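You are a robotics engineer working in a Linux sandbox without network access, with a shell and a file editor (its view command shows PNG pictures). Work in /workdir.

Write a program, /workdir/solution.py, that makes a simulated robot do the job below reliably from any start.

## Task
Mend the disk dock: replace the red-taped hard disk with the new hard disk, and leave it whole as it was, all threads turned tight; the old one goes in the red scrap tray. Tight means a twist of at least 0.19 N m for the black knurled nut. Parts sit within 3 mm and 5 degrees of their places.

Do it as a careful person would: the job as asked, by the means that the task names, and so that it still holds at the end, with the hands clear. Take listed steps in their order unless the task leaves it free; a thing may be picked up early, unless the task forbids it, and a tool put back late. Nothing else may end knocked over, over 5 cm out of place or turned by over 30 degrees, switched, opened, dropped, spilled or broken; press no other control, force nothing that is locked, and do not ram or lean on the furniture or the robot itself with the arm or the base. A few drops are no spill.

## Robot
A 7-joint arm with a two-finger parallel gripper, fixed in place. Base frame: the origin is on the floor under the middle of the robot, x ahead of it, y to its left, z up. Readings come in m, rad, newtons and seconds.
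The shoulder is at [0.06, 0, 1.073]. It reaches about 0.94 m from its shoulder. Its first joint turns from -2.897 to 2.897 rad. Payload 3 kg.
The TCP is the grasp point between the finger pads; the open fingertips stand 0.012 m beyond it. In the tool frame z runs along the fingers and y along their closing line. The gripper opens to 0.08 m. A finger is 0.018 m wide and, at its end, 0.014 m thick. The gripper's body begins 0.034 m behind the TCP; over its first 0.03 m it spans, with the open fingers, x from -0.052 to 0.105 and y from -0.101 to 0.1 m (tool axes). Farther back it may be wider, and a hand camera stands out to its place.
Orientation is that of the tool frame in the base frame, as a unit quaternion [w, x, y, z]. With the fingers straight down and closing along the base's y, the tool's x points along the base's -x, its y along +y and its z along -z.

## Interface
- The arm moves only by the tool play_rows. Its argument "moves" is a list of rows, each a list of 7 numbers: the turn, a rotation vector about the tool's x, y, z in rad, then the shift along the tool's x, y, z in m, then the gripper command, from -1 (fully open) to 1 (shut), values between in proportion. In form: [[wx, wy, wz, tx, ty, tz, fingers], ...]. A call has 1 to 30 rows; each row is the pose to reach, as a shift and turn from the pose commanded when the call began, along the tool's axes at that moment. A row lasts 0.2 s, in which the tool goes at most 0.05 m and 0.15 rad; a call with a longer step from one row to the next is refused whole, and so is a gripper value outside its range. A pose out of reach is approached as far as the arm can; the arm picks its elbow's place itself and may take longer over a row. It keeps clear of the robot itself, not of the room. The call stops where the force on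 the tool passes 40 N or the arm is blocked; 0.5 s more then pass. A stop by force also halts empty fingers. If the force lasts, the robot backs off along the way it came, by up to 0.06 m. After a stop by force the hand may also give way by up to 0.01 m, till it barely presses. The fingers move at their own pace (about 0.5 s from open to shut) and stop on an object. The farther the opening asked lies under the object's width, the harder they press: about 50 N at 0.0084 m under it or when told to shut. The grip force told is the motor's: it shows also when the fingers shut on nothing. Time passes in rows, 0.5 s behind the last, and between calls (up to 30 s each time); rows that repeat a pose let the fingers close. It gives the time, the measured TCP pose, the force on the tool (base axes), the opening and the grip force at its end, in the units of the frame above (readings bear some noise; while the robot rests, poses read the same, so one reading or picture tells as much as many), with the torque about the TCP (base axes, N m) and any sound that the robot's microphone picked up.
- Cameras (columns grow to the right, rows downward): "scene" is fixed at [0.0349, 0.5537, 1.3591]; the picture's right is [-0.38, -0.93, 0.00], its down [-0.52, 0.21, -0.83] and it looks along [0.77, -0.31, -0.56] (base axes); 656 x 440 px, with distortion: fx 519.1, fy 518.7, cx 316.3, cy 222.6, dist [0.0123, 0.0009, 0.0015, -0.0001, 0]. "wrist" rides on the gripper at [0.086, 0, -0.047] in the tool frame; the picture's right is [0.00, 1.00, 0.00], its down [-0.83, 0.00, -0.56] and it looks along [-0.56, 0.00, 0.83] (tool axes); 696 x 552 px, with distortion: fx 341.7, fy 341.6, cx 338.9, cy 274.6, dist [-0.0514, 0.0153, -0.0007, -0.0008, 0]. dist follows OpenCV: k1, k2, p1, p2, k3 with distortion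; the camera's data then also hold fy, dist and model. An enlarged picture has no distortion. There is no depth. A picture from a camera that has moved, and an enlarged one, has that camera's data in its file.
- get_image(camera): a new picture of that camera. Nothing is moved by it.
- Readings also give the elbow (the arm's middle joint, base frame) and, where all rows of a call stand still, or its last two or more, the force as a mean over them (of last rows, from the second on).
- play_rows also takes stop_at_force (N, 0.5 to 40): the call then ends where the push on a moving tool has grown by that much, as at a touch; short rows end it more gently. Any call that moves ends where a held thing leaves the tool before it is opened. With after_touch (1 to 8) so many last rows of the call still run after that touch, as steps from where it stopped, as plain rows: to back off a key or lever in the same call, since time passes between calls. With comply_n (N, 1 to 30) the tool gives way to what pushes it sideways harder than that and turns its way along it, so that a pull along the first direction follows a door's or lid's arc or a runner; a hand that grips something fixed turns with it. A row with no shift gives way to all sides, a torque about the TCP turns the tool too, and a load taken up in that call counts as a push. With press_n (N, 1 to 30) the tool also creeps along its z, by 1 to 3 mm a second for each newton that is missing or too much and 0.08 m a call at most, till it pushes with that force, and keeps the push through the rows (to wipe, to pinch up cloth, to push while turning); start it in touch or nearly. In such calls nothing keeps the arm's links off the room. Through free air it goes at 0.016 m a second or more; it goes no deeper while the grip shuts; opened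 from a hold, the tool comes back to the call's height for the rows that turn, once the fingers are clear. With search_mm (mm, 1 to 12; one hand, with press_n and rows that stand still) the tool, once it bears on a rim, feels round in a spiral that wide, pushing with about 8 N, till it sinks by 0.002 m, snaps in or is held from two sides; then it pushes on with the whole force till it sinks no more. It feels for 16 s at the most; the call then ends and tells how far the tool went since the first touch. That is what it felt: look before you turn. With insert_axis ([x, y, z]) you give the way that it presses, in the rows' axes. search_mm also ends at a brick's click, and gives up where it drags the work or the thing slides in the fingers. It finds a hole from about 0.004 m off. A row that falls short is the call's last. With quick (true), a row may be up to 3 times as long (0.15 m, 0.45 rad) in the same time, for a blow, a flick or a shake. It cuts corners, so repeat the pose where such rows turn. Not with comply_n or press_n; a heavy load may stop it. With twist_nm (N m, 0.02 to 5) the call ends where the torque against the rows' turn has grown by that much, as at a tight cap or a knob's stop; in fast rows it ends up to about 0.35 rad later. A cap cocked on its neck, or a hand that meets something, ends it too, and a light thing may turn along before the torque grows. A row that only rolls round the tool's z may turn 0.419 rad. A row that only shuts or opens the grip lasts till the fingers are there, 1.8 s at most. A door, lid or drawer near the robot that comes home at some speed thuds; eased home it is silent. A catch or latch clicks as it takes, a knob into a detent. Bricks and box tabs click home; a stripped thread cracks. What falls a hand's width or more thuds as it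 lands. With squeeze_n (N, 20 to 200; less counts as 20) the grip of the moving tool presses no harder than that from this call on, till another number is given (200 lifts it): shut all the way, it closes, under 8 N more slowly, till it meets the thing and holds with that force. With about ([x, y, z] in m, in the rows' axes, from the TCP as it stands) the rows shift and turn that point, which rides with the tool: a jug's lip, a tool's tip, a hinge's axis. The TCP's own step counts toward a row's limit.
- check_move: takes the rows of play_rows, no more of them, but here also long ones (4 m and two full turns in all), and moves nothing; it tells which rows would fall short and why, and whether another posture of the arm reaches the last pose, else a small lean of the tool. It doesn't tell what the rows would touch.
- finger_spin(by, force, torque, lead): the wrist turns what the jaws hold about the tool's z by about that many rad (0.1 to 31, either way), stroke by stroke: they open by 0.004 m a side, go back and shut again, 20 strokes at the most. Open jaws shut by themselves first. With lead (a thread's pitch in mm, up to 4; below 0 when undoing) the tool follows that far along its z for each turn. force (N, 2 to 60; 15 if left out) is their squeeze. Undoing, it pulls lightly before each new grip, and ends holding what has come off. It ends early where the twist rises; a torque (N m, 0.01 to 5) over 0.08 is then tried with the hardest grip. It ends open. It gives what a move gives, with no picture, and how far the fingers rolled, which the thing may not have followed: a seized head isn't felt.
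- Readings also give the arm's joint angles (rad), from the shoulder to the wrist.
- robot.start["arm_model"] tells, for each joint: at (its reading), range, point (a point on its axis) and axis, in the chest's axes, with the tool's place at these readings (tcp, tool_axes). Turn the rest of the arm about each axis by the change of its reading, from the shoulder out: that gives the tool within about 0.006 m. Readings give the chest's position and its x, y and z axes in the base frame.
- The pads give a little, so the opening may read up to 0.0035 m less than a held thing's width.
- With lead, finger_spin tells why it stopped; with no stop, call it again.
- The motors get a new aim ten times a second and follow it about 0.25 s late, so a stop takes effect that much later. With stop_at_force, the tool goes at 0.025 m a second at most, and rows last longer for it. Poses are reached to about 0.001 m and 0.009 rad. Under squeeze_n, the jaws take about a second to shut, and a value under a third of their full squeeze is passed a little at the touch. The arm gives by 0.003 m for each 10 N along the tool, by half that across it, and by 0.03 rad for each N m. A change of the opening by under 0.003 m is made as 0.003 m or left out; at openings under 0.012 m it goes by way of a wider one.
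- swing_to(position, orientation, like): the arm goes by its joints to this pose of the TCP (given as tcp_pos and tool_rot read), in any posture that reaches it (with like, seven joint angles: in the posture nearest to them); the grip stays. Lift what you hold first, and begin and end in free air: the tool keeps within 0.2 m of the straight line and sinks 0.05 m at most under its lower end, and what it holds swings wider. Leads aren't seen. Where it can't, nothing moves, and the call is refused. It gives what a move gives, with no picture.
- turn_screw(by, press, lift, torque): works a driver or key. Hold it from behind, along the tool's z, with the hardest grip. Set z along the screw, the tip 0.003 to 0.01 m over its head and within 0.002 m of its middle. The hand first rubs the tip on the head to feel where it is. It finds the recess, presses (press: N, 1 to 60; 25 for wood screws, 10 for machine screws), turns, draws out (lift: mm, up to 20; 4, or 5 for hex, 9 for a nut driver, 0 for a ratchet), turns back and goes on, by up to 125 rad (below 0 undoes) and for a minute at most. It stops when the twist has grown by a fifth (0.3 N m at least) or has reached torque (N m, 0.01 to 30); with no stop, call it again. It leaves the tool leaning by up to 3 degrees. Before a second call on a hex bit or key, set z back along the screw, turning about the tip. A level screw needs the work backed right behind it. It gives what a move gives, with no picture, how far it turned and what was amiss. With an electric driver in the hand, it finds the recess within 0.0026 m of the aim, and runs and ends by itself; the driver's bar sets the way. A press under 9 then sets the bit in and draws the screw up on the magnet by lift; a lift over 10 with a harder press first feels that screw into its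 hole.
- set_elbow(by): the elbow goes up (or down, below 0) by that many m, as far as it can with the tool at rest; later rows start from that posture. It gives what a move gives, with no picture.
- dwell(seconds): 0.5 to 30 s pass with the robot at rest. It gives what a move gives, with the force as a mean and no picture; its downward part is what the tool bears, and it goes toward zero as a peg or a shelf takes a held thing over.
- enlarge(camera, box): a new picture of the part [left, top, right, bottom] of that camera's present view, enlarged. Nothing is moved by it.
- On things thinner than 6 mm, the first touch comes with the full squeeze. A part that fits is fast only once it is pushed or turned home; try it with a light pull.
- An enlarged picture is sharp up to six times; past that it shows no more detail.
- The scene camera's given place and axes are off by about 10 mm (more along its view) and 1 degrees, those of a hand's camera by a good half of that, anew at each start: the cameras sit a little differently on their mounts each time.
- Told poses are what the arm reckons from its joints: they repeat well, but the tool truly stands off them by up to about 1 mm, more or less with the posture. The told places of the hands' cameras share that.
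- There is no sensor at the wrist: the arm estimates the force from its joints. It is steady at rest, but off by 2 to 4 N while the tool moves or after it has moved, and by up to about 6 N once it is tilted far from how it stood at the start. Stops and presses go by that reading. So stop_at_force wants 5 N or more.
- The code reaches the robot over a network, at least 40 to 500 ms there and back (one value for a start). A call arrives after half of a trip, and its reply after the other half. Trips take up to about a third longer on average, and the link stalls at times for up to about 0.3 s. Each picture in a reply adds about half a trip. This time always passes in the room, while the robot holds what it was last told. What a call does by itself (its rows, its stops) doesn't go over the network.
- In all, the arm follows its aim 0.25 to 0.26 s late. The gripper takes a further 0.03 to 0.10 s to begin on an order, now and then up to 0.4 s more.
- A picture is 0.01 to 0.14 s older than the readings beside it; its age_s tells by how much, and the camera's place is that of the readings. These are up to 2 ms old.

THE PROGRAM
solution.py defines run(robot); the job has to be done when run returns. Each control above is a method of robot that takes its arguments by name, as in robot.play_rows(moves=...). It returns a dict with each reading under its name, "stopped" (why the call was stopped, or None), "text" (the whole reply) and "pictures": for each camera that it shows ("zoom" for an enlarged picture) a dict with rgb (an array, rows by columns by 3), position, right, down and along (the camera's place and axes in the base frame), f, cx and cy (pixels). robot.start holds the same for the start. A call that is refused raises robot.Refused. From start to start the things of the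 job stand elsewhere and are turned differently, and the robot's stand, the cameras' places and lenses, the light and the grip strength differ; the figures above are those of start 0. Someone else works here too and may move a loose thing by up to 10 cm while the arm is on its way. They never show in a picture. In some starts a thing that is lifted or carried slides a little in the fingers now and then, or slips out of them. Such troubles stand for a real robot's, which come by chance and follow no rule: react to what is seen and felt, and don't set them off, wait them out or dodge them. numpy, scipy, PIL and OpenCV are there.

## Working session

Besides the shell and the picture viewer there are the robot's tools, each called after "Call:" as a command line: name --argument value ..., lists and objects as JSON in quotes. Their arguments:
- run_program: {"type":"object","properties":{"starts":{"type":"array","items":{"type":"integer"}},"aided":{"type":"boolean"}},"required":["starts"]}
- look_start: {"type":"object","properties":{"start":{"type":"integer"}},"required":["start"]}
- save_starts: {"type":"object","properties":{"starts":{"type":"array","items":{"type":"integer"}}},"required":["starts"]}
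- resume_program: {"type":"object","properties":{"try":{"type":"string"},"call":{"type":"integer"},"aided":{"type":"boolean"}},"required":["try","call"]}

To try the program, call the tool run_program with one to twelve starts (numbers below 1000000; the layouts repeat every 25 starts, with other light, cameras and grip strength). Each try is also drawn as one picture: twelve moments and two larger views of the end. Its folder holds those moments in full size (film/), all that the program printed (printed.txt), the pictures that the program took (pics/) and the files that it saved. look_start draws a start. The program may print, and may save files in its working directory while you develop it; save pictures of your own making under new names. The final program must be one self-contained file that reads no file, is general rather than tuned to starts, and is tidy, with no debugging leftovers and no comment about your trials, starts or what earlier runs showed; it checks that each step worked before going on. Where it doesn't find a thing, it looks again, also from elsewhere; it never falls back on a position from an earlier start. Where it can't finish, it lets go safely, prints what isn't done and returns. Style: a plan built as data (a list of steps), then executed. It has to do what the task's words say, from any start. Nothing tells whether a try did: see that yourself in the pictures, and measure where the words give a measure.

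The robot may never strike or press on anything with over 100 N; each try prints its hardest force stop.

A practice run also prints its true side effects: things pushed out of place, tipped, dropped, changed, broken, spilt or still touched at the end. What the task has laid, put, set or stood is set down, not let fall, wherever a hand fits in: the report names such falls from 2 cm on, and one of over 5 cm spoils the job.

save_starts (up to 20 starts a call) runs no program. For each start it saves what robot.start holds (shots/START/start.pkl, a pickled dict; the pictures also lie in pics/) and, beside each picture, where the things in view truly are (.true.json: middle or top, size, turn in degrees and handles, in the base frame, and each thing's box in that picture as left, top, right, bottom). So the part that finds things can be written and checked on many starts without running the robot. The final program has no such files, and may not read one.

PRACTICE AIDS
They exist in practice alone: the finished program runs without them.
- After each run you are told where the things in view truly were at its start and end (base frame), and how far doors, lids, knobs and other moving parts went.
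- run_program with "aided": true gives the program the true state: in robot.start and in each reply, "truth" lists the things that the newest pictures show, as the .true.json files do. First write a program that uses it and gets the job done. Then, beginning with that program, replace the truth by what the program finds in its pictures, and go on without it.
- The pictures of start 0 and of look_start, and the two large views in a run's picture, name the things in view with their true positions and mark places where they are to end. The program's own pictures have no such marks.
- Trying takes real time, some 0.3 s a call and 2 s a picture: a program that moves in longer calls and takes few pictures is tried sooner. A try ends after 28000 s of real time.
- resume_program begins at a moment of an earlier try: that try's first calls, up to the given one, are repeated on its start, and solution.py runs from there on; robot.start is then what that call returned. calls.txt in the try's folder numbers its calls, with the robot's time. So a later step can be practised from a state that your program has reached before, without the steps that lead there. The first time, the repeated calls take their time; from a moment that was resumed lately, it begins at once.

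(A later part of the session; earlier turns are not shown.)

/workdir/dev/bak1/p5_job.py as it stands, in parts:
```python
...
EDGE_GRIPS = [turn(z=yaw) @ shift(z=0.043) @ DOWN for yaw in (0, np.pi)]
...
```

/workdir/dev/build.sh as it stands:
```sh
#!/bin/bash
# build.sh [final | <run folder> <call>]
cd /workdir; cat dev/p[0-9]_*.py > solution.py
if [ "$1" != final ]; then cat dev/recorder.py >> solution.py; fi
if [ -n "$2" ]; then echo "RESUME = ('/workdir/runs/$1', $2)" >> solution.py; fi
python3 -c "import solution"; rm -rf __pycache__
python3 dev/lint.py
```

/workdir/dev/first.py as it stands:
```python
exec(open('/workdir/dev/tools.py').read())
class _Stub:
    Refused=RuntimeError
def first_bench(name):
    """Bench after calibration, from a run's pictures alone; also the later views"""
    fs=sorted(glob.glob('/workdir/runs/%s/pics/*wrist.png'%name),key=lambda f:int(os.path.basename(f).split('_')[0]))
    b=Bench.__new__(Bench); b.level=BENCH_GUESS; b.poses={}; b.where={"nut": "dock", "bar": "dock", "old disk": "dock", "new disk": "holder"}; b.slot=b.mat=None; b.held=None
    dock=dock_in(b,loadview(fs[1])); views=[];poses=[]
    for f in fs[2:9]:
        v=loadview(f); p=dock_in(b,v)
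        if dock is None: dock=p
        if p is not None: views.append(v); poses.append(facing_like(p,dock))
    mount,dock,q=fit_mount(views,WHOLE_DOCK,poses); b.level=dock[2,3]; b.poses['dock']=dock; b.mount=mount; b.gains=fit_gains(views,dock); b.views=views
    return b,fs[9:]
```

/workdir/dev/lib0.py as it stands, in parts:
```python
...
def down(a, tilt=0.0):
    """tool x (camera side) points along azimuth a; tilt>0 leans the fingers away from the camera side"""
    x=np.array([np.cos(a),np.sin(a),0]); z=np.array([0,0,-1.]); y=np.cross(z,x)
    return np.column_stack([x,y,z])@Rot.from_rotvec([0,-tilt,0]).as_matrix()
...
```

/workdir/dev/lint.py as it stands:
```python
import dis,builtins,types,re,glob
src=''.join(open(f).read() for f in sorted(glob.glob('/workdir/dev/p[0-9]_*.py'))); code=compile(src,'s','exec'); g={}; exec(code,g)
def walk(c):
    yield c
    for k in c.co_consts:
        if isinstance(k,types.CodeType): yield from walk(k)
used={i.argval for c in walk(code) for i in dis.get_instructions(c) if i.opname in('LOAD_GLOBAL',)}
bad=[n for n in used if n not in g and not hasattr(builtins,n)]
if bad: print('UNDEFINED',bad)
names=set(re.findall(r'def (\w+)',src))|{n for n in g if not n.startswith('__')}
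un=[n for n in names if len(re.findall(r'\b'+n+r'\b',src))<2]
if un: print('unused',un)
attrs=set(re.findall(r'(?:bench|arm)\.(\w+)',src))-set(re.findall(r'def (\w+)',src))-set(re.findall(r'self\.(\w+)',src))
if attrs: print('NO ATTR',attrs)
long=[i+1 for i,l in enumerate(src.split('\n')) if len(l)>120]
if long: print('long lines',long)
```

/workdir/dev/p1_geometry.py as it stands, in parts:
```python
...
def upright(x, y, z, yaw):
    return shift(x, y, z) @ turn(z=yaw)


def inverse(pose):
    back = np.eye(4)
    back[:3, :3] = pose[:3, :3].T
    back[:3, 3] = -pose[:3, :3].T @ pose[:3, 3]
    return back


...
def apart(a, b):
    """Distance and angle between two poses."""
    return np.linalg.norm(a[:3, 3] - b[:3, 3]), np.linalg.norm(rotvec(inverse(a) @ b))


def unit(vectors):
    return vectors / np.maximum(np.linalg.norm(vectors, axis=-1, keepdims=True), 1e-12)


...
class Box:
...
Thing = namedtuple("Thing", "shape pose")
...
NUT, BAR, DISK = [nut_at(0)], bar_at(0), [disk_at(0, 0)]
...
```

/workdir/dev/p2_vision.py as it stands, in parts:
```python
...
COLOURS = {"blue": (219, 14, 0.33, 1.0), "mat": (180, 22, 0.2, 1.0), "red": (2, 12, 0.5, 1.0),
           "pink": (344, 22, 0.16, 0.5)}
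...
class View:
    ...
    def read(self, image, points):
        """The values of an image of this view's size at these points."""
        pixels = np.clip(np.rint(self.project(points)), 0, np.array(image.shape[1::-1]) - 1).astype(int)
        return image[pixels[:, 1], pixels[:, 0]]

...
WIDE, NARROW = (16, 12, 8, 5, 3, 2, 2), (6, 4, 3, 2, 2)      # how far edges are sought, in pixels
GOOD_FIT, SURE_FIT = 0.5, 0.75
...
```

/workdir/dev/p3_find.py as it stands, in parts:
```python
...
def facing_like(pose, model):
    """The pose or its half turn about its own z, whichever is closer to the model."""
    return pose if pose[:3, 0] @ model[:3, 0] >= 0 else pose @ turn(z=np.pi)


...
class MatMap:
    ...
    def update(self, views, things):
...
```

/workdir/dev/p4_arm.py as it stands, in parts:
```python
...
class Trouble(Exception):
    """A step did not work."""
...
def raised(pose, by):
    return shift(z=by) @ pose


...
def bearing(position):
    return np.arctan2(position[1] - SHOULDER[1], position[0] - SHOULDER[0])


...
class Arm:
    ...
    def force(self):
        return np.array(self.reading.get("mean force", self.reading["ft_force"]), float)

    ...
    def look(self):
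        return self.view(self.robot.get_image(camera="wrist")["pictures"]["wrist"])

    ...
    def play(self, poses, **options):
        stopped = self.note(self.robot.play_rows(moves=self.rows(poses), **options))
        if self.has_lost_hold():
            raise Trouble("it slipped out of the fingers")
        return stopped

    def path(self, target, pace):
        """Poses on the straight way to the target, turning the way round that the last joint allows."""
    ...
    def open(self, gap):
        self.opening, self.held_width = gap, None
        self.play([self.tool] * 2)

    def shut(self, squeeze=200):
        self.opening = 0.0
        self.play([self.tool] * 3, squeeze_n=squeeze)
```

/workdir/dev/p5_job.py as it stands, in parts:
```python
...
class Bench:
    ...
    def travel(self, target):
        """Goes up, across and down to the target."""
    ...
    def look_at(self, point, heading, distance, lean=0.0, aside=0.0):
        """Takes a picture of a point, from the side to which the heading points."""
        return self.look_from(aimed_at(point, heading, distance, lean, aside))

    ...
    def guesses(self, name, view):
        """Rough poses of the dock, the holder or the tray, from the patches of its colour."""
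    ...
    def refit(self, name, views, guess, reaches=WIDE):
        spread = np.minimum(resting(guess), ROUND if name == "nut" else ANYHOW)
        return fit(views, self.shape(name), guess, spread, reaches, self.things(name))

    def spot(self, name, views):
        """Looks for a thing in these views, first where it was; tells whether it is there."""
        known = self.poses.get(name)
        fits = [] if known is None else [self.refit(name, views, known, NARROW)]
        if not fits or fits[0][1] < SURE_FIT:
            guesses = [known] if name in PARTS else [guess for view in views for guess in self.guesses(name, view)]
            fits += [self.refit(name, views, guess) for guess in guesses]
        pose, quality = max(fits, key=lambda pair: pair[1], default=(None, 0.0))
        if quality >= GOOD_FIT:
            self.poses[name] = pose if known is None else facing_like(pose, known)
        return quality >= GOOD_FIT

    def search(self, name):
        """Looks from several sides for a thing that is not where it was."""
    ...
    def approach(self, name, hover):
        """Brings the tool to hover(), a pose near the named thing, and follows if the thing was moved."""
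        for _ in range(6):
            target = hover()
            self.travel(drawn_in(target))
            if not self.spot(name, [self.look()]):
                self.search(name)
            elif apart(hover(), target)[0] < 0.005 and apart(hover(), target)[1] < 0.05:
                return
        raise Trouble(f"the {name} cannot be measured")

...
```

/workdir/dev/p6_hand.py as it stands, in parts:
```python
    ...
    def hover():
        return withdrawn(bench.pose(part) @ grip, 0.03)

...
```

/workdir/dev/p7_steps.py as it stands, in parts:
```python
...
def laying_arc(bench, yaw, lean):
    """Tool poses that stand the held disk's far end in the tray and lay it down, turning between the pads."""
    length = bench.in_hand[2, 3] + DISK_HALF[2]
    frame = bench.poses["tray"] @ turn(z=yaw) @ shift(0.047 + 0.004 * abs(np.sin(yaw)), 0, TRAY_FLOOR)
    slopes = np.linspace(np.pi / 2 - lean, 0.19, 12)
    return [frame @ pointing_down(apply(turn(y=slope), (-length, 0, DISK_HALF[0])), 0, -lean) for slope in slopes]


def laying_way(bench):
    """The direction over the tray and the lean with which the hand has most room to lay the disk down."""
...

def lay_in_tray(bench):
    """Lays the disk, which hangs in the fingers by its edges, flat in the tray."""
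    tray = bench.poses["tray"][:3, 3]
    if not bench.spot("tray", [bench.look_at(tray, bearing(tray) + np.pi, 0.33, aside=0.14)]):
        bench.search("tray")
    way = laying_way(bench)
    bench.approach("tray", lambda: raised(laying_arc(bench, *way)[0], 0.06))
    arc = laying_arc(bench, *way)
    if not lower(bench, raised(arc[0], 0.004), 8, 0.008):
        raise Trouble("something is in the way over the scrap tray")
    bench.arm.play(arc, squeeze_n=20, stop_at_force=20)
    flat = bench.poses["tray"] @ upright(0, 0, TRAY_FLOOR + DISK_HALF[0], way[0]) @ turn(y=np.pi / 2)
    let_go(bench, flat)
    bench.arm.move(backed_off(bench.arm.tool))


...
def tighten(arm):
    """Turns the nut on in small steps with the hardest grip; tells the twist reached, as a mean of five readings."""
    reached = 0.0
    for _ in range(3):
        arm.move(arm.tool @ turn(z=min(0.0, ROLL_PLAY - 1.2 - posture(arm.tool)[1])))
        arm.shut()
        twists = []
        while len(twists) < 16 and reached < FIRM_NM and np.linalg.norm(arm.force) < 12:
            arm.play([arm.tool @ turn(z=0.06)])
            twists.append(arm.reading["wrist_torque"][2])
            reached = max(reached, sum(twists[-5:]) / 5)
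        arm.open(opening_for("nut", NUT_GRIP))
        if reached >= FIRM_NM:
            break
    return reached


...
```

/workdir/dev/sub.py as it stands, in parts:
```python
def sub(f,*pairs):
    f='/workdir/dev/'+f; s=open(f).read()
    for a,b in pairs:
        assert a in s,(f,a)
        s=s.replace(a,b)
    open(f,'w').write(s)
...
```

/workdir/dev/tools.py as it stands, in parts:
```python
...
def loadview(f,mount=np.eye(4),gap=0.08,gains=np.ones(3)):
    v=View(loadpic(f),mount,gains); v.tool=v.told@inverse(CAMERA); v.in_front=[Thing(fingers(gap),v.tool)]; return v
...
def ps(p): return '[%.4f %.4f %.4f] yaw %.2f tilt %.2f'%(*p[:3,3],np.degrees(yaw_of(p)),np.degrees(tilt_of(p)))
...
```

```bash
cd /workdir && cat > /tmp/v.py <<'EOF'
exec(open('/workdir/dev/first.py').read())
b,fs=first_bench('030_start218'); f=lambda n:[x for x in fs if '/%03d_'%n in x][0]
b.slot=-0.028; b.where.update({'nut':'loose','bar':'loose','old disk':'hand'})
for label,TRAY in (('old',[Box((-0.0625, -0.075, 0), (0.0625, 0.075, 0.03))]),('new',TRAY)):
    b.poses.pop('tray',None); b.spot('tray',[loadview(f(n),b.mount,gains=b.gains) for n in (100,102,104)]); T=b.poses['tray']
    for n in (124,129,135):
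        v=loadview(f(n),b.mount,0.07,b.gains); v.in_front.append(Thing(DISK,v.tool@inverse(EDGE_GRIPS[0])))
        fits=[b.refit('tray',[v],T,NARROW)]+[b.refit('tray',[v],g) for g in b.guesses('tray',v)]
        pr(label,n,[(round(float(q),2),round(1000*apart(p,T)[0]),round(np.degrees(apart(facing_like(p,T),T)[1]))) for p,q in fits if q>0.3])
EOF
python3 /tmp/v.py
python3 - <<'EOF'
import sys; sys.path.insert(0,'/workdir/dev')
from sub import *
sub('p5_job.py',('''        pose, quality = max(fits, key=lambda pair: pair[1], default=(None, 0.0))
''','''        pose, quality = max(fits, key=lambda pair: pair[1], default=(None, 0.0))
        if known is not None and fits[0][1] >= max(GOOD_FIT, quality - 0.15):       # half hidden, it fits in many ways
            pose = fits[0][0]
'''))
sub('p7_steps.py',('''def lay_in_tray(bench):
    """Lays the disk, which hangs in the fingers by its edges, flat in the tray."""
    tray = bench.poses["tray"][:3, 3]
    if not bench.spot("tray", [bench.look_at(tray, bearing(tray) + np.pi, 0.33, aside=0.14)]):
        bench.search("tray")
    way = laying_way(bench)
    bench.approach("tray", lambda: raised(laying_arc(bench, *way)[0], 0.06))
''','''def bring_over_tray(bench):
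    """Brings the held disk over the tray, planning anew if that was moved; tells the way to lay it down."""
    tray = bench.poses["tray"][:3, 3]
    seen = bench.spot("tray", [bench.look_at(tray, bearing(tray) + np.pi, 0.33, aside=0.19)])
    for _ in range(6):
        if not seen:
            bench.search("tray")
        planned_for, way = bench.poses["tray"], laying_way(bench)
        bench.travel(raised(laying_arc(bench, *way)[0], 0.06))
        seen = bench.spot("tray", [bench.look()])
        if seen and is_near(planned_for, bench.poses["tray"]):
            return way
    raise Trouble("the tray cannot be measured")


def lay_in_tray(bench):
    """Lays the disk, which hangs in the fingers by its edges, flat in the tray."""
    way = bring_over_tray(bench)
'''))
sub('p5_job.py',('elif apart(hover(), target)[0] < 0.005 and apart(hover(), target)[1] < 0.05:','elif is_near(hover(), target):'))
sub('p1_geometry.py',('''def unit(vectors):''','''def is_near(a, b):
    distance, angle = apart(a, b)
    return distance < 0.005 and angle < 0.05


def unit(vectors):'''))
sub('p4_arm.py',('np.array(self.reading.get("mean force", self.reading["ft_force"]), float)','np.linalg.norm(self.reading["ft_force"])'),
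('''    def shut(self, squeeze=200):
        self.opening = 0.0
        self.play([self.tool] * 3, squeeze_n=squeeze)''','''    def shut(self):
        self.opening = 0.0
        self.play([self.tool] * 3, squeeze_n=200)'''))
sub('p7_steps.py',('np.linalg.norm(arm.force) < 12','arm.force < 12'))
EOF
dev/build.sh
```

```text
old 124 [(0.59, 3, 0), (0.59, 3, 0), (0.62, 3, 0)]
old 129 [(0.74, 1, 0), (0.74, 1, 0), (0.74, 1, 0)]
old 135 [(0.84, 2, 0), (0.84, 2, 0), (0.84, 2, 0)]
new 124 [(0.82, 1, 0), (0.82, 1, 0), (0.82, 1, 0)]
new 129 [(0.78, 2, 0), (0.78, 2, 0), (0.78, 2, 0)]
new 135 [(0.65, 1, 2), (0.65, 1, 2), (0.65, 1, 2)]
```

```bash
cd /workdir && cat > /tmp/v.py <<'EOF'
exec(open('/workdir/dev/first.py').read())
COLOURS['red']=(2,12,0.55,1.0); NEW=TRAY; TRAY=[Box((-0.0625, -0.075, 0), (0.0625, 0.075, 0.03))]
b,fs=first_bench('030_start218'); f=lambda n:[x for x in fs if '/%03d_'%n in x][0]
b.slot=-0.028
b.spot('tray',[loadview(x,b.mount) for x in fs[:3]]); T=b.poses['tray']; pr(ps(T))
b.where.update({'nut':'loose','bar':'loose'})
def show(label,vs):
    fits=[b.refit('tray',vs,T,NARROW)]+[b.refit('tray',vs,g) for v in vs for g in b.guesses('tray',v)]
    pr(label,[(round(float(q),2),round(1000*apart(p,T)[0]),round(np.degrees(apart(facing_like(p,T),T)[1]))) for p,q in fits if q>0.3])
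show('survey',[loadview(f(n),b.mount) for n in (100,102,104)]); b.where['old disk']='hand'
for TRAY in (TRAY,NEW):
  for n in (124,129):
    v=loadview(f(n),b.mount,0.07); v.in_front.append(Thing(DISK,v.tool@inverse(EDGE_GRIPS[0]))); show(n,[v])
    pr('   quarter-turned:',[(round(float(q),2),np.round(1000*(inverse(T)@p)[:2,3])) for sx in (1,-1) for sy in (1,-1) for p,q in [b.refit('tray',[v],T@upright(.0125*sx,.0125*sy,0,np.pi/2),NARROW)]])
EOF
python3 /tmp/v.py
```

```text
[0.2217 0.7352 0.7408] yaw 134.98 tilt 0.00
survey [(0.58, 0, 0), (0.67, 18, 89), (0.57, 0, 0), (0.56, 0, 0), (0.56, 0, 0), (0.57, 0, 0), (0.58, 0, 0)]
124 [(0.59, 3, 0), (0.59, 3, 0), (0.62, 3, 0)]
   quarter-turned: [(0.61, array([14., 12.])), (0.15, array([ 14., -12.])), (0.54, array([-16.,  12.])), (0.28, array([-16., -14.]))]
129 [(0.74, 1, 0), (0.74, 1, 0), (0.74, 1, 0)]
   quarter-turned: [(0.33, array([13., 14.])), (0.44, array([ 13., -11.])), (0.14, array([-15.,  14.])), (0.22, array([-13., -11.]))]
124 [(0.82, 1, 0), (0.82, 1, 0), (0.82, 1, 0)]
   quarter-turned: [(0.74, array([12., 13.])), (0.08, array([ 15., -13.])), (0.68, array([-13.,  13.])), (0.17, array([-13., -14.]))]
129 [(0.66, 1, 0), (0.78, 3, 0), (0.3, 19, 90)]
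   quarter-turned: [(0.47, array([13., 13.])), (0.5, array([ 13., -13.])), (0.27, array([-12.,  13.])), (0.28, array([-11., -13.]))]
```

```bash
cd /workdir && dev/build.sh final && md5sum solution.py && awk 'length>120' solution.py | wc -l && tail -2 solution.py && cp dev/p[0-9]_*.py dev/bak3/
```

```text
ccfed5369100cf5866f5138139d50aa3  solution.py
0
            return
    print("Done: the dock is mended and the old disk is in the scrap tray.")
```

Call:
run_program --starts '[300,303,304,305,307,309,310,312,315,316,317,324]'

```text
start 300: the program ran to its end; ended at 765 s after 249 calls; force stops 0; side effects: none; picture: runs/032_start300/film.png
truly, at the start (base frame, m): disk dock middle [0.737, 0.29, 0.807], turned -98.0 degrees; blue hold-down bar middle [0.737, 0.29, 0.861], turned -98.0 degrees; hard disk middle [0.746, 0.356, 0.804], turned -98.0 degrees; hard disk middle [0.804, 0.087, 0.796], turned -75.0 degrees; hard disk middle [0.734, 0.262, 0.804], turned -98.0 degrees; hard disk middle [0.729, 0.225, 0.804], turned -98.0 degrees; black knurled nut middle [0.737, 0.29, 0.876], turned -98.0 degrees; red-taped hard disk middle [0.741, 0.318, 0.804], turned -98.0 degrees; red scrap tray top [0.575, 0.452, 0.744], turned -45.0 degrees; white keycap middle [0.379, 0.563, 0.746], turned -45.0 degrees; red scrap tray middle [0.575, 0.452, 0.755], turned -45.0 degrees; red keycap middle [0.344, 0.598, 0.746], turned -45.0 degrees
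truly, at the end (base frame, m): disk dock middle [0.737, 0.29, 0.807], turned -98.0 degrees; blue hold-down bar middle [0.737, 0.29, 0.861], turned -98.0 degrees; hard disk middle [0.746, 0.356, 0.804], turned -98.0 degrees; hard disk middle [0.741, 0.318, 0.804], turned -97.0 degrees; hard disk middle [0.734, 0.262, 0.804], turned -98.0 degrees; hard disk middle [0.728, 0.225, 0.804], turned -98.0 degrees; black knurled nut middle [0.737, 0.29, 0.876], turned -41.0 degrees; red-taped hard disk middle [0.573, 0.452, 0.751], turned -153.0 degrees; red scrap tray top [0.575, 0.452, 0.744], turned -45.0 degrees; red scrap tray middle [0.575, 0.452, 0.755], turned -45.0 degrees; leaflet middle [0.971, 0.52, 0.873], turned -62.0 degrees
Done: the dock is mended and the old disk is in the scrap tray.

start 303: the program ran to its end; ended at 888 s after 321 calls; force stops 0; side effects: none; picture: runs/032_start303/film.png
truly, at the start (base frame, m): disk dock middle [0.609, 0.382, 0.807], turned -30.0 degrees; blue hold-down bar middle [0.609, 0.382, 0.861], turned -30.0 degrees; hard disk middle [0.552, 0.414, 0.804], turned -30.0 degrees; hard disk middle [0.751, 0.251, 0.796], turned -60.0 degrees; hard disk middle [0.634, 0.368, 0.804], turned -30.0 degrees; hard disk middle [0.667, 0.349, 0.804], turned -30.0 degrees; black knurled nut middle [0.609, 0.382, 0.876], turned -30.0 degrees; red-taped hard disk middle [0.585, 0.396, 0.804], turned -30.0 degrees; red scrap tray top [0.433, 0.523, 0.744], turned -45.0 degrees; white keycap middle [0.237, 0.634, 0.746], turned -45.0 degrees; red keycap middle [0.202, 0.669, 0.746], turned -45.0 degrees; orange keycap middle [0.276, 0.673, 0.746], turned -45.0 degrees; blue keycap middle [0.167, 0.704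, 0.746], turned -45.0 degrees; green keycap middle [0.241, 0.708, 0.746], turned -45.0 degrees; red scrap tray middle [0.433, 0.523, 0.755], turned -45.0 degrees
truly, at the end (base frame, m): disk dock middle [0.609, 0.382, 0.807], turned -30.0 degrees; blue hold-down bar middle [0.61, 0.382, 0.861], turned -30.0 degrees; hard disk middle [0.552, 0.414, 0.804], turned -30.0 degrees; hard disk middle [0.585, 0.396, 0.804], turned -30.0 degrees; hard disk middle [0.634, 0.368, 0.804], turned -30.0 degrees; hard disk middle [0.667, 0.349, 0.804], turned -30.0 degrees; black knurled nut middle [0.609, 0.382, 0.876], turned 49.0 degrees; red-taped hard disk middle [0.437, 0.524, 0.751], turned 24.0 degrees; red scrap tray top [0.433, 0.523, 0.744], turned -45.0 degrees; red scrap tray middle [0.433, 0.523, 0.755], turned -45.0 degrees; orange keycap middle [0.276, 0.673, 0.746], turned -45.0 degrees; white keycap middle [0.237, 0.634, 0.746], turned -45.0 degrees; leaflet middle [0.853, 0.481, 0.873], turned -49.0 degrees
Trying to put the bar back on its pins: it slipped out of the fingers.
Trying to put the bar back on its pins: it slipped out of the fingers.
Done: the dock is mended and the old disk is in the scrap tray.

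start 304: the program ran to its end; ended at 831 s after 253 calls; force stops 0; side effects: none; picture: runs/032_start304/film.png
truly, at the start (base frame, m): disk dock middle [0.61, 0.444, 0.807], turned -95.0 degrees; blue hold-down bar middle [0.61, 0.444, 0.861], turned -95.0 degrees; hard disk middle [0.615, 0.51, 0.804], turned -95.0 degrees; hard disk middle [0.735, 0.324, 0.796], turned -56.0 degrees; hard disk middle [0.608, 0.416, 0.804], turned -95.0 degrees; hard disk middle [0.605, 0.378, 0.804], turned -95.0 degrees; black knurled nut middle [0.61, 0.444, 0.876], turned -95.0 degrees; red-taped hard disk middle [0.612, 0.472, 0.804], turned -95.0 degrees; red scrap tray top [0.398, 0.558, 0.744], turned -45.0 degrees; white keycap middle [0.202, 0.669, 0.746], turned -45.0 degrees; red keycap middle [0.167, 0.704, 0.746], turned -45.0 degrees; orange keycap middle [0.241, 0.708, 0.746], turned -45.0 degrees; blue keycap middle [0.131, 0.74, 0.746], turned -45.0 degrees; green keycap middle [0.205, 0.743, 0.746], turned -45.0 degrees; red scrap tray middle [0.398, 0.558, 0.755], turned -45.0 degrees; yellow keycap middle [0.17, 0.779, 0.746], turned -45.0 degrees
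truly, at the end (base frame, m): disk dock middle [0.61, 0.444, 0.807], turned -95.0 degrees; blue hold-down bar middle [0.611, 0.443, 0.861], turned -95.0 degrees; hard disk middle [0.616, 0.51, 0.804], turned -95.0 degrees; hard disk middle [0.612, 0.472, 0.804], turned -95.0 degrees; hard disk middle [0.608, 0.416, 0.804], turned -95.0 degrees; hard disk middle [0.605, 0.378, 0.804], turned -95.0 degrees; black knurled nut middle [0.61, 0.444, 0.876], turned 43.0 degrees; red-taped hard disk middle [0.397, 0.56, 0.751], turned 94.0 degrees; red scrap tray top [0.398, 0.558, 0.744], turned -45.0 degrees; red scrap tray middle [0.398, 0.558, 0.755], turned -45.0 degrees; leaflet middle [0.81, 0.608, 0.873], turned -47.0 degrees; orange keycap middle [0.241, 0.708, 0.746], turned -45.0 degrees; white keycap middle [0.202, 0.669, 0.746], turned -45.0 degrees
Done: the dock is mended and the old disk is in the scrap tray.

start 305: the program ran to its end; ended at 810 s after 316 calls; force stops 0; side effects: none; picture: runs/032_start305/film.png
truly, at the start (base frame, m): disk dock middle [0.267, 0.718, 0.807], turned -27.0 degrees; blue hold-down bar middle [0.267, 0.718, 0.861], turned -27.0 degrees; hard disk middle [0.208, 0.747, 0.804], turned -27.0 degrees; hard disk middle [0.445, 0.703, 0.796], turned 1.0 degrees; hard disk middle [0.292, 0.705, 0.804], turned -27.0 degrees; hard disk middle [0.326, 0.688, 0.804], turned -27.0 degrees; black knurled nut middle [0.267, 0.718, 0.876], turned -27.0 degrees; red-taped hard disk middle [0.242, 0.73, 0.804], turned -27.0 degrees; red scrap tray top [0.037, 0.726, 0.744], turned 0.0 degrees
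truly, at the end (base frame, m): disk dock middle [0.267, 0.718, 0.807], turned -27.0 degrees; blue hold-down bar middle [0.267, 0.718, 0.861], turned -27.0 degrees; hard disk middle [0.208, 0.747, 0.804], turned -27.0 degrees; hard disk middle [0.242, 0.73, 0.804], turned -27.0 degrees; hard disk middle [0.292, 0.705, 0.804], turned -27.0 degrees; hard disk middle [0.326, 0.688, 0.804], turned -27.0 degrees; black knurled nut middle [0.267, 0.718, 0.876], turned -160.0 degrees; red-taped hard disk middle [0.036, 0.725, 0.751], turned -114.0 degrees; red scrap tray top [0.037, 0.726, 0.744], turned 0.0 degrees; red scrap tray middle [0.037, 0.726, 0.755], turned 0.0 degrees
Trying to put the bar back on its pins: the bar is no longer where it was.
Done: the dock is mended and the old disk is in the scrap tray.

start 307: the program ran to its end; ended at 747 s after 267 calls; force stops 0; side effects: none; picture: runs/032_start307/film.png
truly, at the start (base frame, m): disk dock middle [0.19, 0.77, 0.807], turned -20.0 degrees; blue hold-down bar middle [0.19, 0.77, 0.861], turned -20.0 degrees; hard disk middle [0.128, 0.793, 0.804], turned -20.0 degrees; hard disk middle [0.368, 0.821, 0.796], turned 6.0 degrees; hard disk middle [0.216, 0.76, 0.804], turned -20.0 degrees; hard disk middle [0.252, 0.747, 0.804], turned -20.0 degrees; black knurled nut middle [0.19, 0.77, 0.876], turned -20.0 degrees; red-taped hard disk middle [0.164, 0.78, 0.804], turned -20.0 degrees; red scrap tray top [-0.013, 0.726, 0.744], turned 0.0 degrees; red scrap tray middle [-0.013, 0.726, 0.755], turned 0.0 degrees
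truly, at the end (base frame, m): disk dock middle [0.19, 0.77, 0.807], turned -20.0 degrees; blue hold-down bar middle [0.19, 0.77, 0.861], turned -20.0 degrees; hard disk middle [0.128, 0.793, 0.804], turned -20.0 degrees; hard disk middle [0.164, 0.78, 0.804], turned -20.0 degrees; hard disk middle [0.216, 0.76, 0.804], turned -20.0 degrees; hard disk middle [0.252, 0.747, 0.804], turned -20.0 degrees; black knurled nut middle [0.19, 0.77, 0.876], turned 79.0 degrees; red-taped hard disk middle [-0.015, 0.729, 0.751], turned 119.0 degrees; red scrap tray top [-0.013, 0.726, 0.744], turned 0.0 degrees; red scrap tray middle [-0.013, 0.726, 0.755], turned 0.0 degrees; orange keycap middle [-0.23, 0.721, 0.746], turned 0.0 degrees; white keycap middle [-0.23, 0.666, 0.746], turned 0.0 degrees; leaflet middle [0.166, 1.065, 0.873], turned -15.0 degrees; black volume knob middle [-0.25, 0.816, 0.748], turned 0.0 degrees; green keycap middle [-0.28, 0.721, 0.746], turned 0.0 degrees
Done: the dock is mended and the old disk is in the scrap tray.

start 309: the program ran to its end; ended at 739 s after 272 calls; force stops 0; side effects: none; picture: runs/032_start309/film.png
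truly, at the start (base frame, m): disk dock middle [0.615, 0.354, 0.807], turned -55.0 degrees; blue hold-down bar middle [0.615, 0.354, 0.861], turned -55.0 degrees; hard disk middle [0.577, 0.408, 0.804], turned -55.0 degrees; hard disk middle [0.85, 0.32, 0.796], turned -71.0 degrees; hard disk middle [0.631, 0.331, 0.804], turned -55.0 degrees; hard disk middle [0.652, 0.299, 0.804], turned -55.0 degrees; black knurled nut middle [0.615, 0.354, 0.876], turned -55.0 degrees; red-taped hard disk middle [0.599, 0.377, 0.804], turned -55.0 degrees; red scrap tray top [0.469, 0.558, 0.744], turned -45.0 degrees; white keycap middle [0.273, 0.669, 0.746], turned -45.0 degrees; red keycap middle [0.237, 0.704, 0.746], turned -45.0 degrees; blue keycap middle [0.202, 0.74, 0.746], turned -45.0 degrees; orange keycap middle [0.312, 0.708, 0.746], turned -45.0 degrees; red scrap tray middle [0.469, 0.558, 0.755], turned -45.0 degrees; green keycap middle [0.276, 0.743, 0.746], turned -45.0 degrees
truly, at the end (base frame, m): disk dock middle [0.615, 0.354, 0.807], turned -55.0 degrees; blue hold-down bar middle [0.615, 0.353, 0.861], turned -55.0 degrees; hard disk middle [0.577, 0.408, 0.804], turned -55.0 degrees; hard disk middle [0.599, 0.376, 0.804], turned -55.0 degrees; hard disk middle [0.631, 0.331, 0.804], turned -55.0 degrees; hard disk middle [0.652, 0.299, 0.804], turned -55.0 degrees; black knurled nut middle [0.615, 0.354, 0.876], turned 48.0 degrees; red-taped hard disk middle [0.468, 0.561, 0.751], turned 106.0 degrees; red scrap tray top [0.469, 0.558, 0.744], turned -45.0 degrees; red scrap tray middle [0.469, 0.558, 0.755], turned -45.0 degrees; leaflet middle [0.783, 0.669, 0.873], turned -62.0 degrees; white keycap middle [0.273, 0.669, 0.746],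 turned -45.0 degrees
Trying to put the bar back on its pins: the bar is no longer where it was.
Done: the dock is mended and the old disk is in the scrap tray.

start 310: the program ran to its end; ended at 738 s after 268 calls; force stops 0; side effects: none; picture: runs/032_start310/film.png
truly, at the start (base frame, m): disk dock middle [0.28, 0.642, 0.807], turned -24.0 degrees; blue hold-down bar middle [0.28, 0.642, 0.861], turned -24.0 degrees; hard disk middle [0.22, 0.669, 0.804], turned -24.0 degrees; hard disk middle [0.387, 0.435, 0.796], turned -15.0 degrees; hard disk middle [0.306, 0.631, 0.804], turned -24.0 degrees; hard disk middle [0.341, 0.615, 0.804], turned -24.0 degrees; black knurled nut middle [0.28, 0.642, 0.876], turned -24.0 degrees; red-taped hard disk middle [0.255, 0.653, 0.804], turned -24.0 degrees; red scrap tray top [0.15, 0.805, 0.744], turned -45.0 degrees
truly, at the end (base frame, m): disk dock middle [0.28, 0.642, 0.807], turned -24.0 degrees; blue hold-down bar middle [0.28, 0.642, 0.861], turned -24.0 degrees; hard disk middle [0.22, 0.669, 0.804], turned -24.0 degrees; hard disk middle [0.255, 0.653, 0.804], turned -24.0 degrees; hard disk middle [0.306, 0.631, 0.804], turned -24.0 degrees; hard disk middle [0.341, 0.615, 0.804], turned -24.0 degrees; black knurled nut middle [0.28, 0.642, 0.876], turned 55.0 degrees; red-taped hard disk middle [0.152, 0.806, 0.751], turned -12.0 degrees; red scrap tray top [0.147, 0.808, 0.744], turned -46.0 degrees; red scrap tray middle [0.147, 0.808, 0.755], turned -46.0 degrees
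Done: the dock is mended and the old disk is in the scrap tray.

start 312: the program ran to its end; ended at 1066 s after 429 calls; force stops 0; side effects: none; picture: runs/032_start312/film.png
truly, at the start (base frame, m): disk dock middle [0.197, 0.747, 0.807], turned 32.0 degrees; blue hold-down bar middle [0.197, 0.747, 0.861], turned 32.0 degrees; hard disk middle [0.142, 0.711, 0.804], turned 32.0 degrees; hard disk middle [0.432, 0.795, 0.796], turned -31.0 degrees; hard disk middle [0.221, 0.762, 0.804], turned 32.0 degrees; hard disk middle [0.253, 0.782, 0.804], turned 32.0 degrees; black knurled nut middle [0.197, 0.747, 0.876], turned 32.0 degrees; red-taped hard disk middle [0.174, 0.732, 0.804], turned 32.0 degrees; red scrap tray top [-0.013, 0.726, 0.744], turned 0.0 degrees
truly, at the end (base frame, m): disk dock middle [0.197, 0.747, 0.807], turned 32.0 degrees; blue hold-down bar middle [0.198, 0.747, 0.861], turned 32.0 degrees; hard disk middle [0.142, 0.711, 0.804], turned 32.0 degrees; hard disk middle [0.174, 0.732, 0.804], turned 33.0 degrees; hard disk middle [0.221, 0.762, 0.804], turned 32.0 degrees; hard disk middle [0.253, 0.782, 0.804], turned 32.0 degrees; black knurled nut middle [0.197, 0.747, 0.876], turned -56.0 degrees; red-taped hard disk middle [-0.013, 0.728, 0.751], turned 61.0 degrees; red scrap tray top [-0.013, 0.726, 0.744], turned 0.0 degrees; red scrap tray middle [-0.013, 0.726, 0.755], turned 0.0 degrees; orange keycap middle [-0.23, 0.721, 0.746], turned 0.0 degrees; white keycap middle [-0.23, 0.666, 0.746], turned 0.0 degrees; leaflet middle [0.241, 1.008, 0.873], turned -11.0 degrees; black volume knob middle [-0.25, 0.816, 0.748], turned 0.0 degrees
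Trying to screw the nut on tight: the nut is no longer where it was.
Trying to screw the nut on tight: it slipped out of the fingers.
Done: the dock is mended and the old disk is in the scrap tray.

start 315: the program ran to its end; ended at 725 s after 248 calls; force stops 0; side effects: none; picture: runs/032_start315/film.png
truly, at the start (base frame, m): disk dock middle [0.261, 0.671, 0.807], turned 31.0 degrees; blue hold-down bar middle [0.261, 0.671, 0.861], turned 31.0 degrees; hard disk middle [0.205, 0.637, 0.804], turned 31.0 degrees; hard disk middle [0.454, 0.707, 0.796], turned 19.0 degrees; hard disk middle [0.286, 0.685, 0.804], turned 31.0 degrees; hard disk middle [0.318, 0.704, 0.804], turned 31.0 degrees; black knurled nut middle [0.261, 0.671, 0.876], turned 31.0 degrees; red-taped hard disk middle [0.237, 0.657, 0.804], turned 31.0 degrees; red scrap tray top [0.037, 0.726, 0.744], turned 0.0 degrees; white keycap middle [-0.18, 0.666, 0.746], turned 0.0 degrees; red scrap tray middle [0.037, 0.726, 0.755], turned 0.0 degrees; red keycap middle [-0.23, 0.666, 0.746], turned 0.0 degrees; orange keycap middle [-0.18, 0.721, 0.746], turned 0.0 degrees
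truly, at the end (base frame, m): disk dock middle [0.261, 0.671, 0.807], turned 31.0 degrees; blue hold-down bar middle [0.261, 0.671, 0.861], turned 31.0 degrees; hard disk middle [0.205, 0.637, 0.804], turned 31.0 degrees; hard disk middle [0.237, 0.657, 0.804], turned 31.0 degrees; hard disk middle [0.286, 0.685, 0.804], turned 31.0 degrees; hard disk middle [0.318, 0.704, 0.804], turned 31.0 degrees; black knurled nut middle [0.261, 0.671, 0.876], turned 44.0 degrees; red-taped hard disk middle [0.034, 0.725, 0.751], turned 27.0 degrees; red scrap tray top [0.037, 0.726, 0.744], turned 0.0 degrees; red scrap tray middle [0.037, 0.726, 0.755], turned 0.0 degrees; white keycap middle [-0.18, 0.666, 0.746], turned 0.0 degrees; orange keycap middle [-0.18, 0.721, 0.746], turned 0.0 degrees
Done: the dock is mended and the old disk is in the scrap tray.

start 316: the program ran to its end; ended at 771 s after 269 calls; force stops 0; side effects: none; picture: runs/032_start316/film.png
truly, at the start (base frame, m): disk dock middle [0.556, 0.364, 0.807], turned -67.0 degrees; blue hold-down bar middle [0.556, 0.364, 0.861], turned -67.0 degrees; hard disk middle [0.53, 0.424, 0.804], turned -67.0 degrees; hard disk middle [0.592, 0.181, 0.796], turned -101.0 degrees; hard disk middle [0.567, 0.338, 0.804], turned -67.0 degrees; hard disk middle [0.582, 0.303, 0.804], turned -67.0 degrees; black knurled nut middle [0.556, 0.364, 0.876], turned -67.0 degrees; red-taped hard disk middle [0.545, 0.389, 0.804], turned -67.0 degrees; red scrap tray top [0.576, 0.563, 0.744], turned -90.0 degrees; disk holder middle [0.592, 0.181, 0.756], turned -101.0 degrees
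truly, at the end (base frame, m): disk dock middle [0.556, 0.364, 0.807], turned -67.0 degrees; blue hold-down bar middle [0.556, 0.363, 0.861], turned -66.0 degrees; hard disk middle [0.53, 0.424, 0.804], turned -67.0 degrees; hard disk middle [0.545, 0.389, 0.804], turned -67.0 degrees; hard disk middle [0.567, 0.338, 0.804], turned -67.0 degrees; hard disk middle [0.582, 0.303, 0.804], turned -67.0 degrees; black knurled nut middle [0.556, 0.364, 0.876], turned 86.0 degrees; red-taped hard disk middle [0.579, 0.564, 0.751], turned -38.0 degrees; red scrap tray top [0.575, 0.567, 0.744], turned -92.0 degrees; red scrap tray middle [0.575, 0.567, 0.755], turned -92.0 degrees; disk holder middle [0.592, 0.181, 0.756], turned -101.0 degrees
Done: the dock is mended and the old disk is in the scrap tray.

start 317: the program ran to its end; ended at 772 s after 296 calls; force stops 0; side effects: none; picture: runs/032_start317/film.png
truly, at the start (base frame, m): disk dock middle [0.291, 0.685, 0.807], turned -4.0 degrees; blue hold-down bar middle [0.291, 0.685, 0.861], turned -4.0 degrees; hard disk middle [0.225, 0.69, 0.804], turned -4.0 degrees; hard disk middle [0.542, 0.712, 0.796], turned -30.0 degrees; hard disk middle [0.319, 0.683, 0.804], turned -4.0 degrees; hard disk middle [0.357, 0.68, 0.804], turned -4.0 degrees; black knurled nut middle [0.291, 0.685, 0.876], turned -4.0 degrees; red-taped hard disk middle [0.263, 0.687, 0.804], turned -4.0 degrees; red scrap tray top [0.087, 0.726, 0.744], turned 0.0 degrees; white keycap middle [-0.13, 0.666, 0.746], turned 0.0 degrees; red keycap middle [-0.18, 0.666, 0.746], turned 0.0 degrees; blue keycap middle [-0.23, 0.666, 0.746], turned 0.0 degrees; orange keycap middle [-0.13, 0.721, 0.746],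 turned 0.0 degrees; green keycap middle [-0.18, 0.721, 0.746], turned 0.0 degrees
truly, at the end (base frame, m): disk dock middle [0.291, 0.685, 0.807], turned -4.0 degrees; blue hold-down bar middle [0.29, 0.685, 0.861], turned -4.0 degrees; hard disk middle [0.225, 0.69, 0.804], turned -4.0 degrees; hard disk middle [0.263, 0.687, 0.804], turned -4.0 degrees; hard disk middle [0.319, 0.683, 0.804], turned -4.0 degrees; hard disk middle [0.357, 0.68, 0.804], turned -4.0 degrees; black knurled nut middle [0.291, 0.685, 0.876], turned 155.0 degrees; red-taped hard disk middle [0.084, 0.725, 0.751], turned -143.0 degrees; red scrap tray top [0.087, 0.726, 0.744], turned 0.0 degrees; red scrap tray middle [0.087, 0.726, 0.755], turned 0.0 degrees; leaflet middle [0.257, 0.929, 0.873], turned 2.0 degrees; white keycap middle [-0.13, 0.666, 0.746], turned 0.0 degrees; orange keycap middle [-0.13, 0.721, 0.746], turned 0.0 degrees; red keycap middle [-0.18, 0.666, 0.746], turned 0.0 degrees; black volume knob middle [-0.15, 0.816, 0.748], turned 0.0 degrees
Done: the dock is mended and the old disk is in the scrap tray.

start 324: the program ran to its end; ended at 701 s after 252 calls; force stops 0; side effects: none; picture: runs/032_start324/film.png
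truly, at the start (base frame, m): disk dock middle [0.211, 0.68, 0.807], turned 18.0 degrees; blue hold-down bar middle [0.211, 0.68, 0.861], turned 18.0 degrees; hard disk middle [0.148, 0.66, 0.804], turned 18.0 degrees; hard disk middle [0.417, 0.683, 0.796], turned 5.0 degrees; hard disk middle [0.238, 0.689, 0.804], turned 18.0 degrees; hard disk middle [0.274, 0.701, 0.804], turned 18.0 degrees; black knurled nut middle [0.211, 0.68, 0.876], turned 18.0 degrees; red-taped hard disk middle [0.185, 0.672, 0.804], turned 18.0 degrees; red scrap tray top [-0.013, 0.726, 0.744], turned 0.0 degrees; white keycap middle [-0.23, 0.666, 0.746], turned 0.0 degrees
truly, at the end (base frame, m): disk dock middle [0.211, 0.68, 0.807], turned 18.0 degrees; blue hold-down bar middle [0.211, 0.681, 0.861], turned 18.0 degrees; hard disk middle [0.148, 0.66, 0.804], turned 18.0 degrees; hard disk middle [0.185, 0.672, 0.804], turned 18.0 degrees; hard disk middle [0.238, 0.689, 0.804], turned 18.0 degrees; hard disk middle [0.274, 0.701, 0.804], turned 18.0 degrees; black knurled nut middle [0.211, 0.68, 0.876], turned -175.0 degrees; red-taped hard disk middle [-0.016, 0.727, 0.751], turned 169.0 degrees; red scrap tray top [-0.013, 0.726, 0.744], turned 0.0 degrees; red scrap tray middle [-0.013, 0.726, 0.755], turned 0.0 degrees; leaflet middle [0.135, 1.01, 0.873], turned 4.0 degrees; white keycap middle [-0.23, 0.666, 0.746], turned 0.0 degrees; orange keycap middle [-0.23, 0.721, 0.746], turned 0.0 degrees
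Done: the dock is mended and the old disk is in the scrap tray.
```

```bash
cd /workdir && md5sum solution.py && wc -l solution.py && ls runs | tail -15 && ls runs/032_start312
```

```text
ccfed5369100cf5866f5138139d50aa3  solution.py
1822 solution.py
030_start224
031_start218
031_start224
032_start300
032_start303
032_start304
032_start305
032_start307
032_start309
032_start310
032_start312
032_start315
032_start316
032_start317
032_start324
calls.txt
film
film.png
pics
printed.txt
solution.py
```

View /workdir/runs/032_start312/film.png

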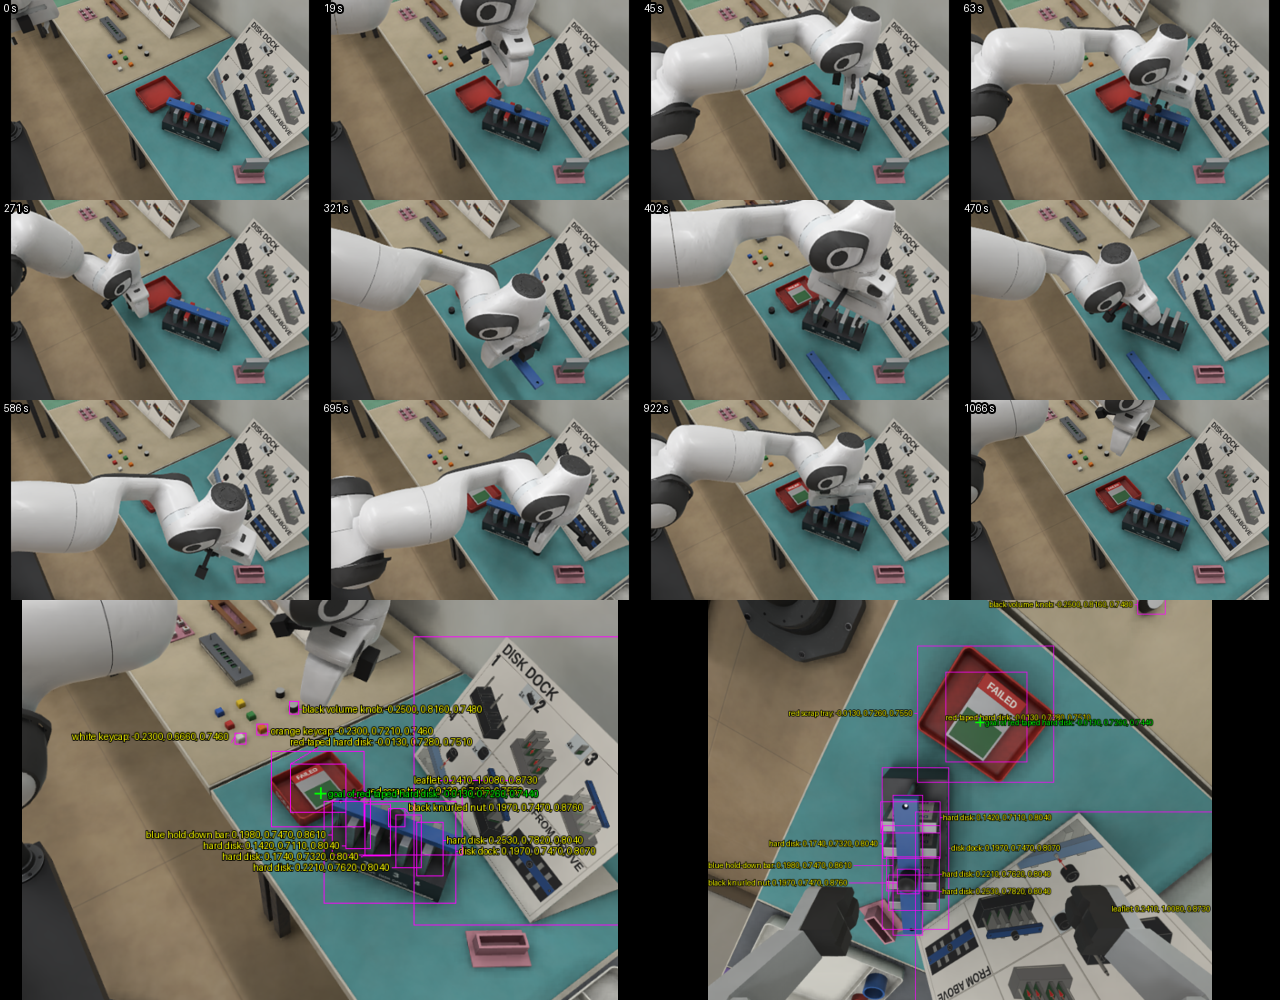

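```bash
cd /workdir && cat runs/032_start312/printed.txt | head -60; echo ----; cat runs/032_start303/printed.txt | head -60
```

```text
Trying to screw the nut on tight: the nut is no longer where it was.
Trying to screw the nut on tight: it slipped out of the fingers.
Done: the dock is mended and the old disk is in the scrap tray.
----
Trying to put the bar back on its pins: it slipped out of the fingers.
Trying to put the bar back on its pins: it slipped out of the fingers.
Done: the dock is mended and the old disk is in the scrap tray.
```

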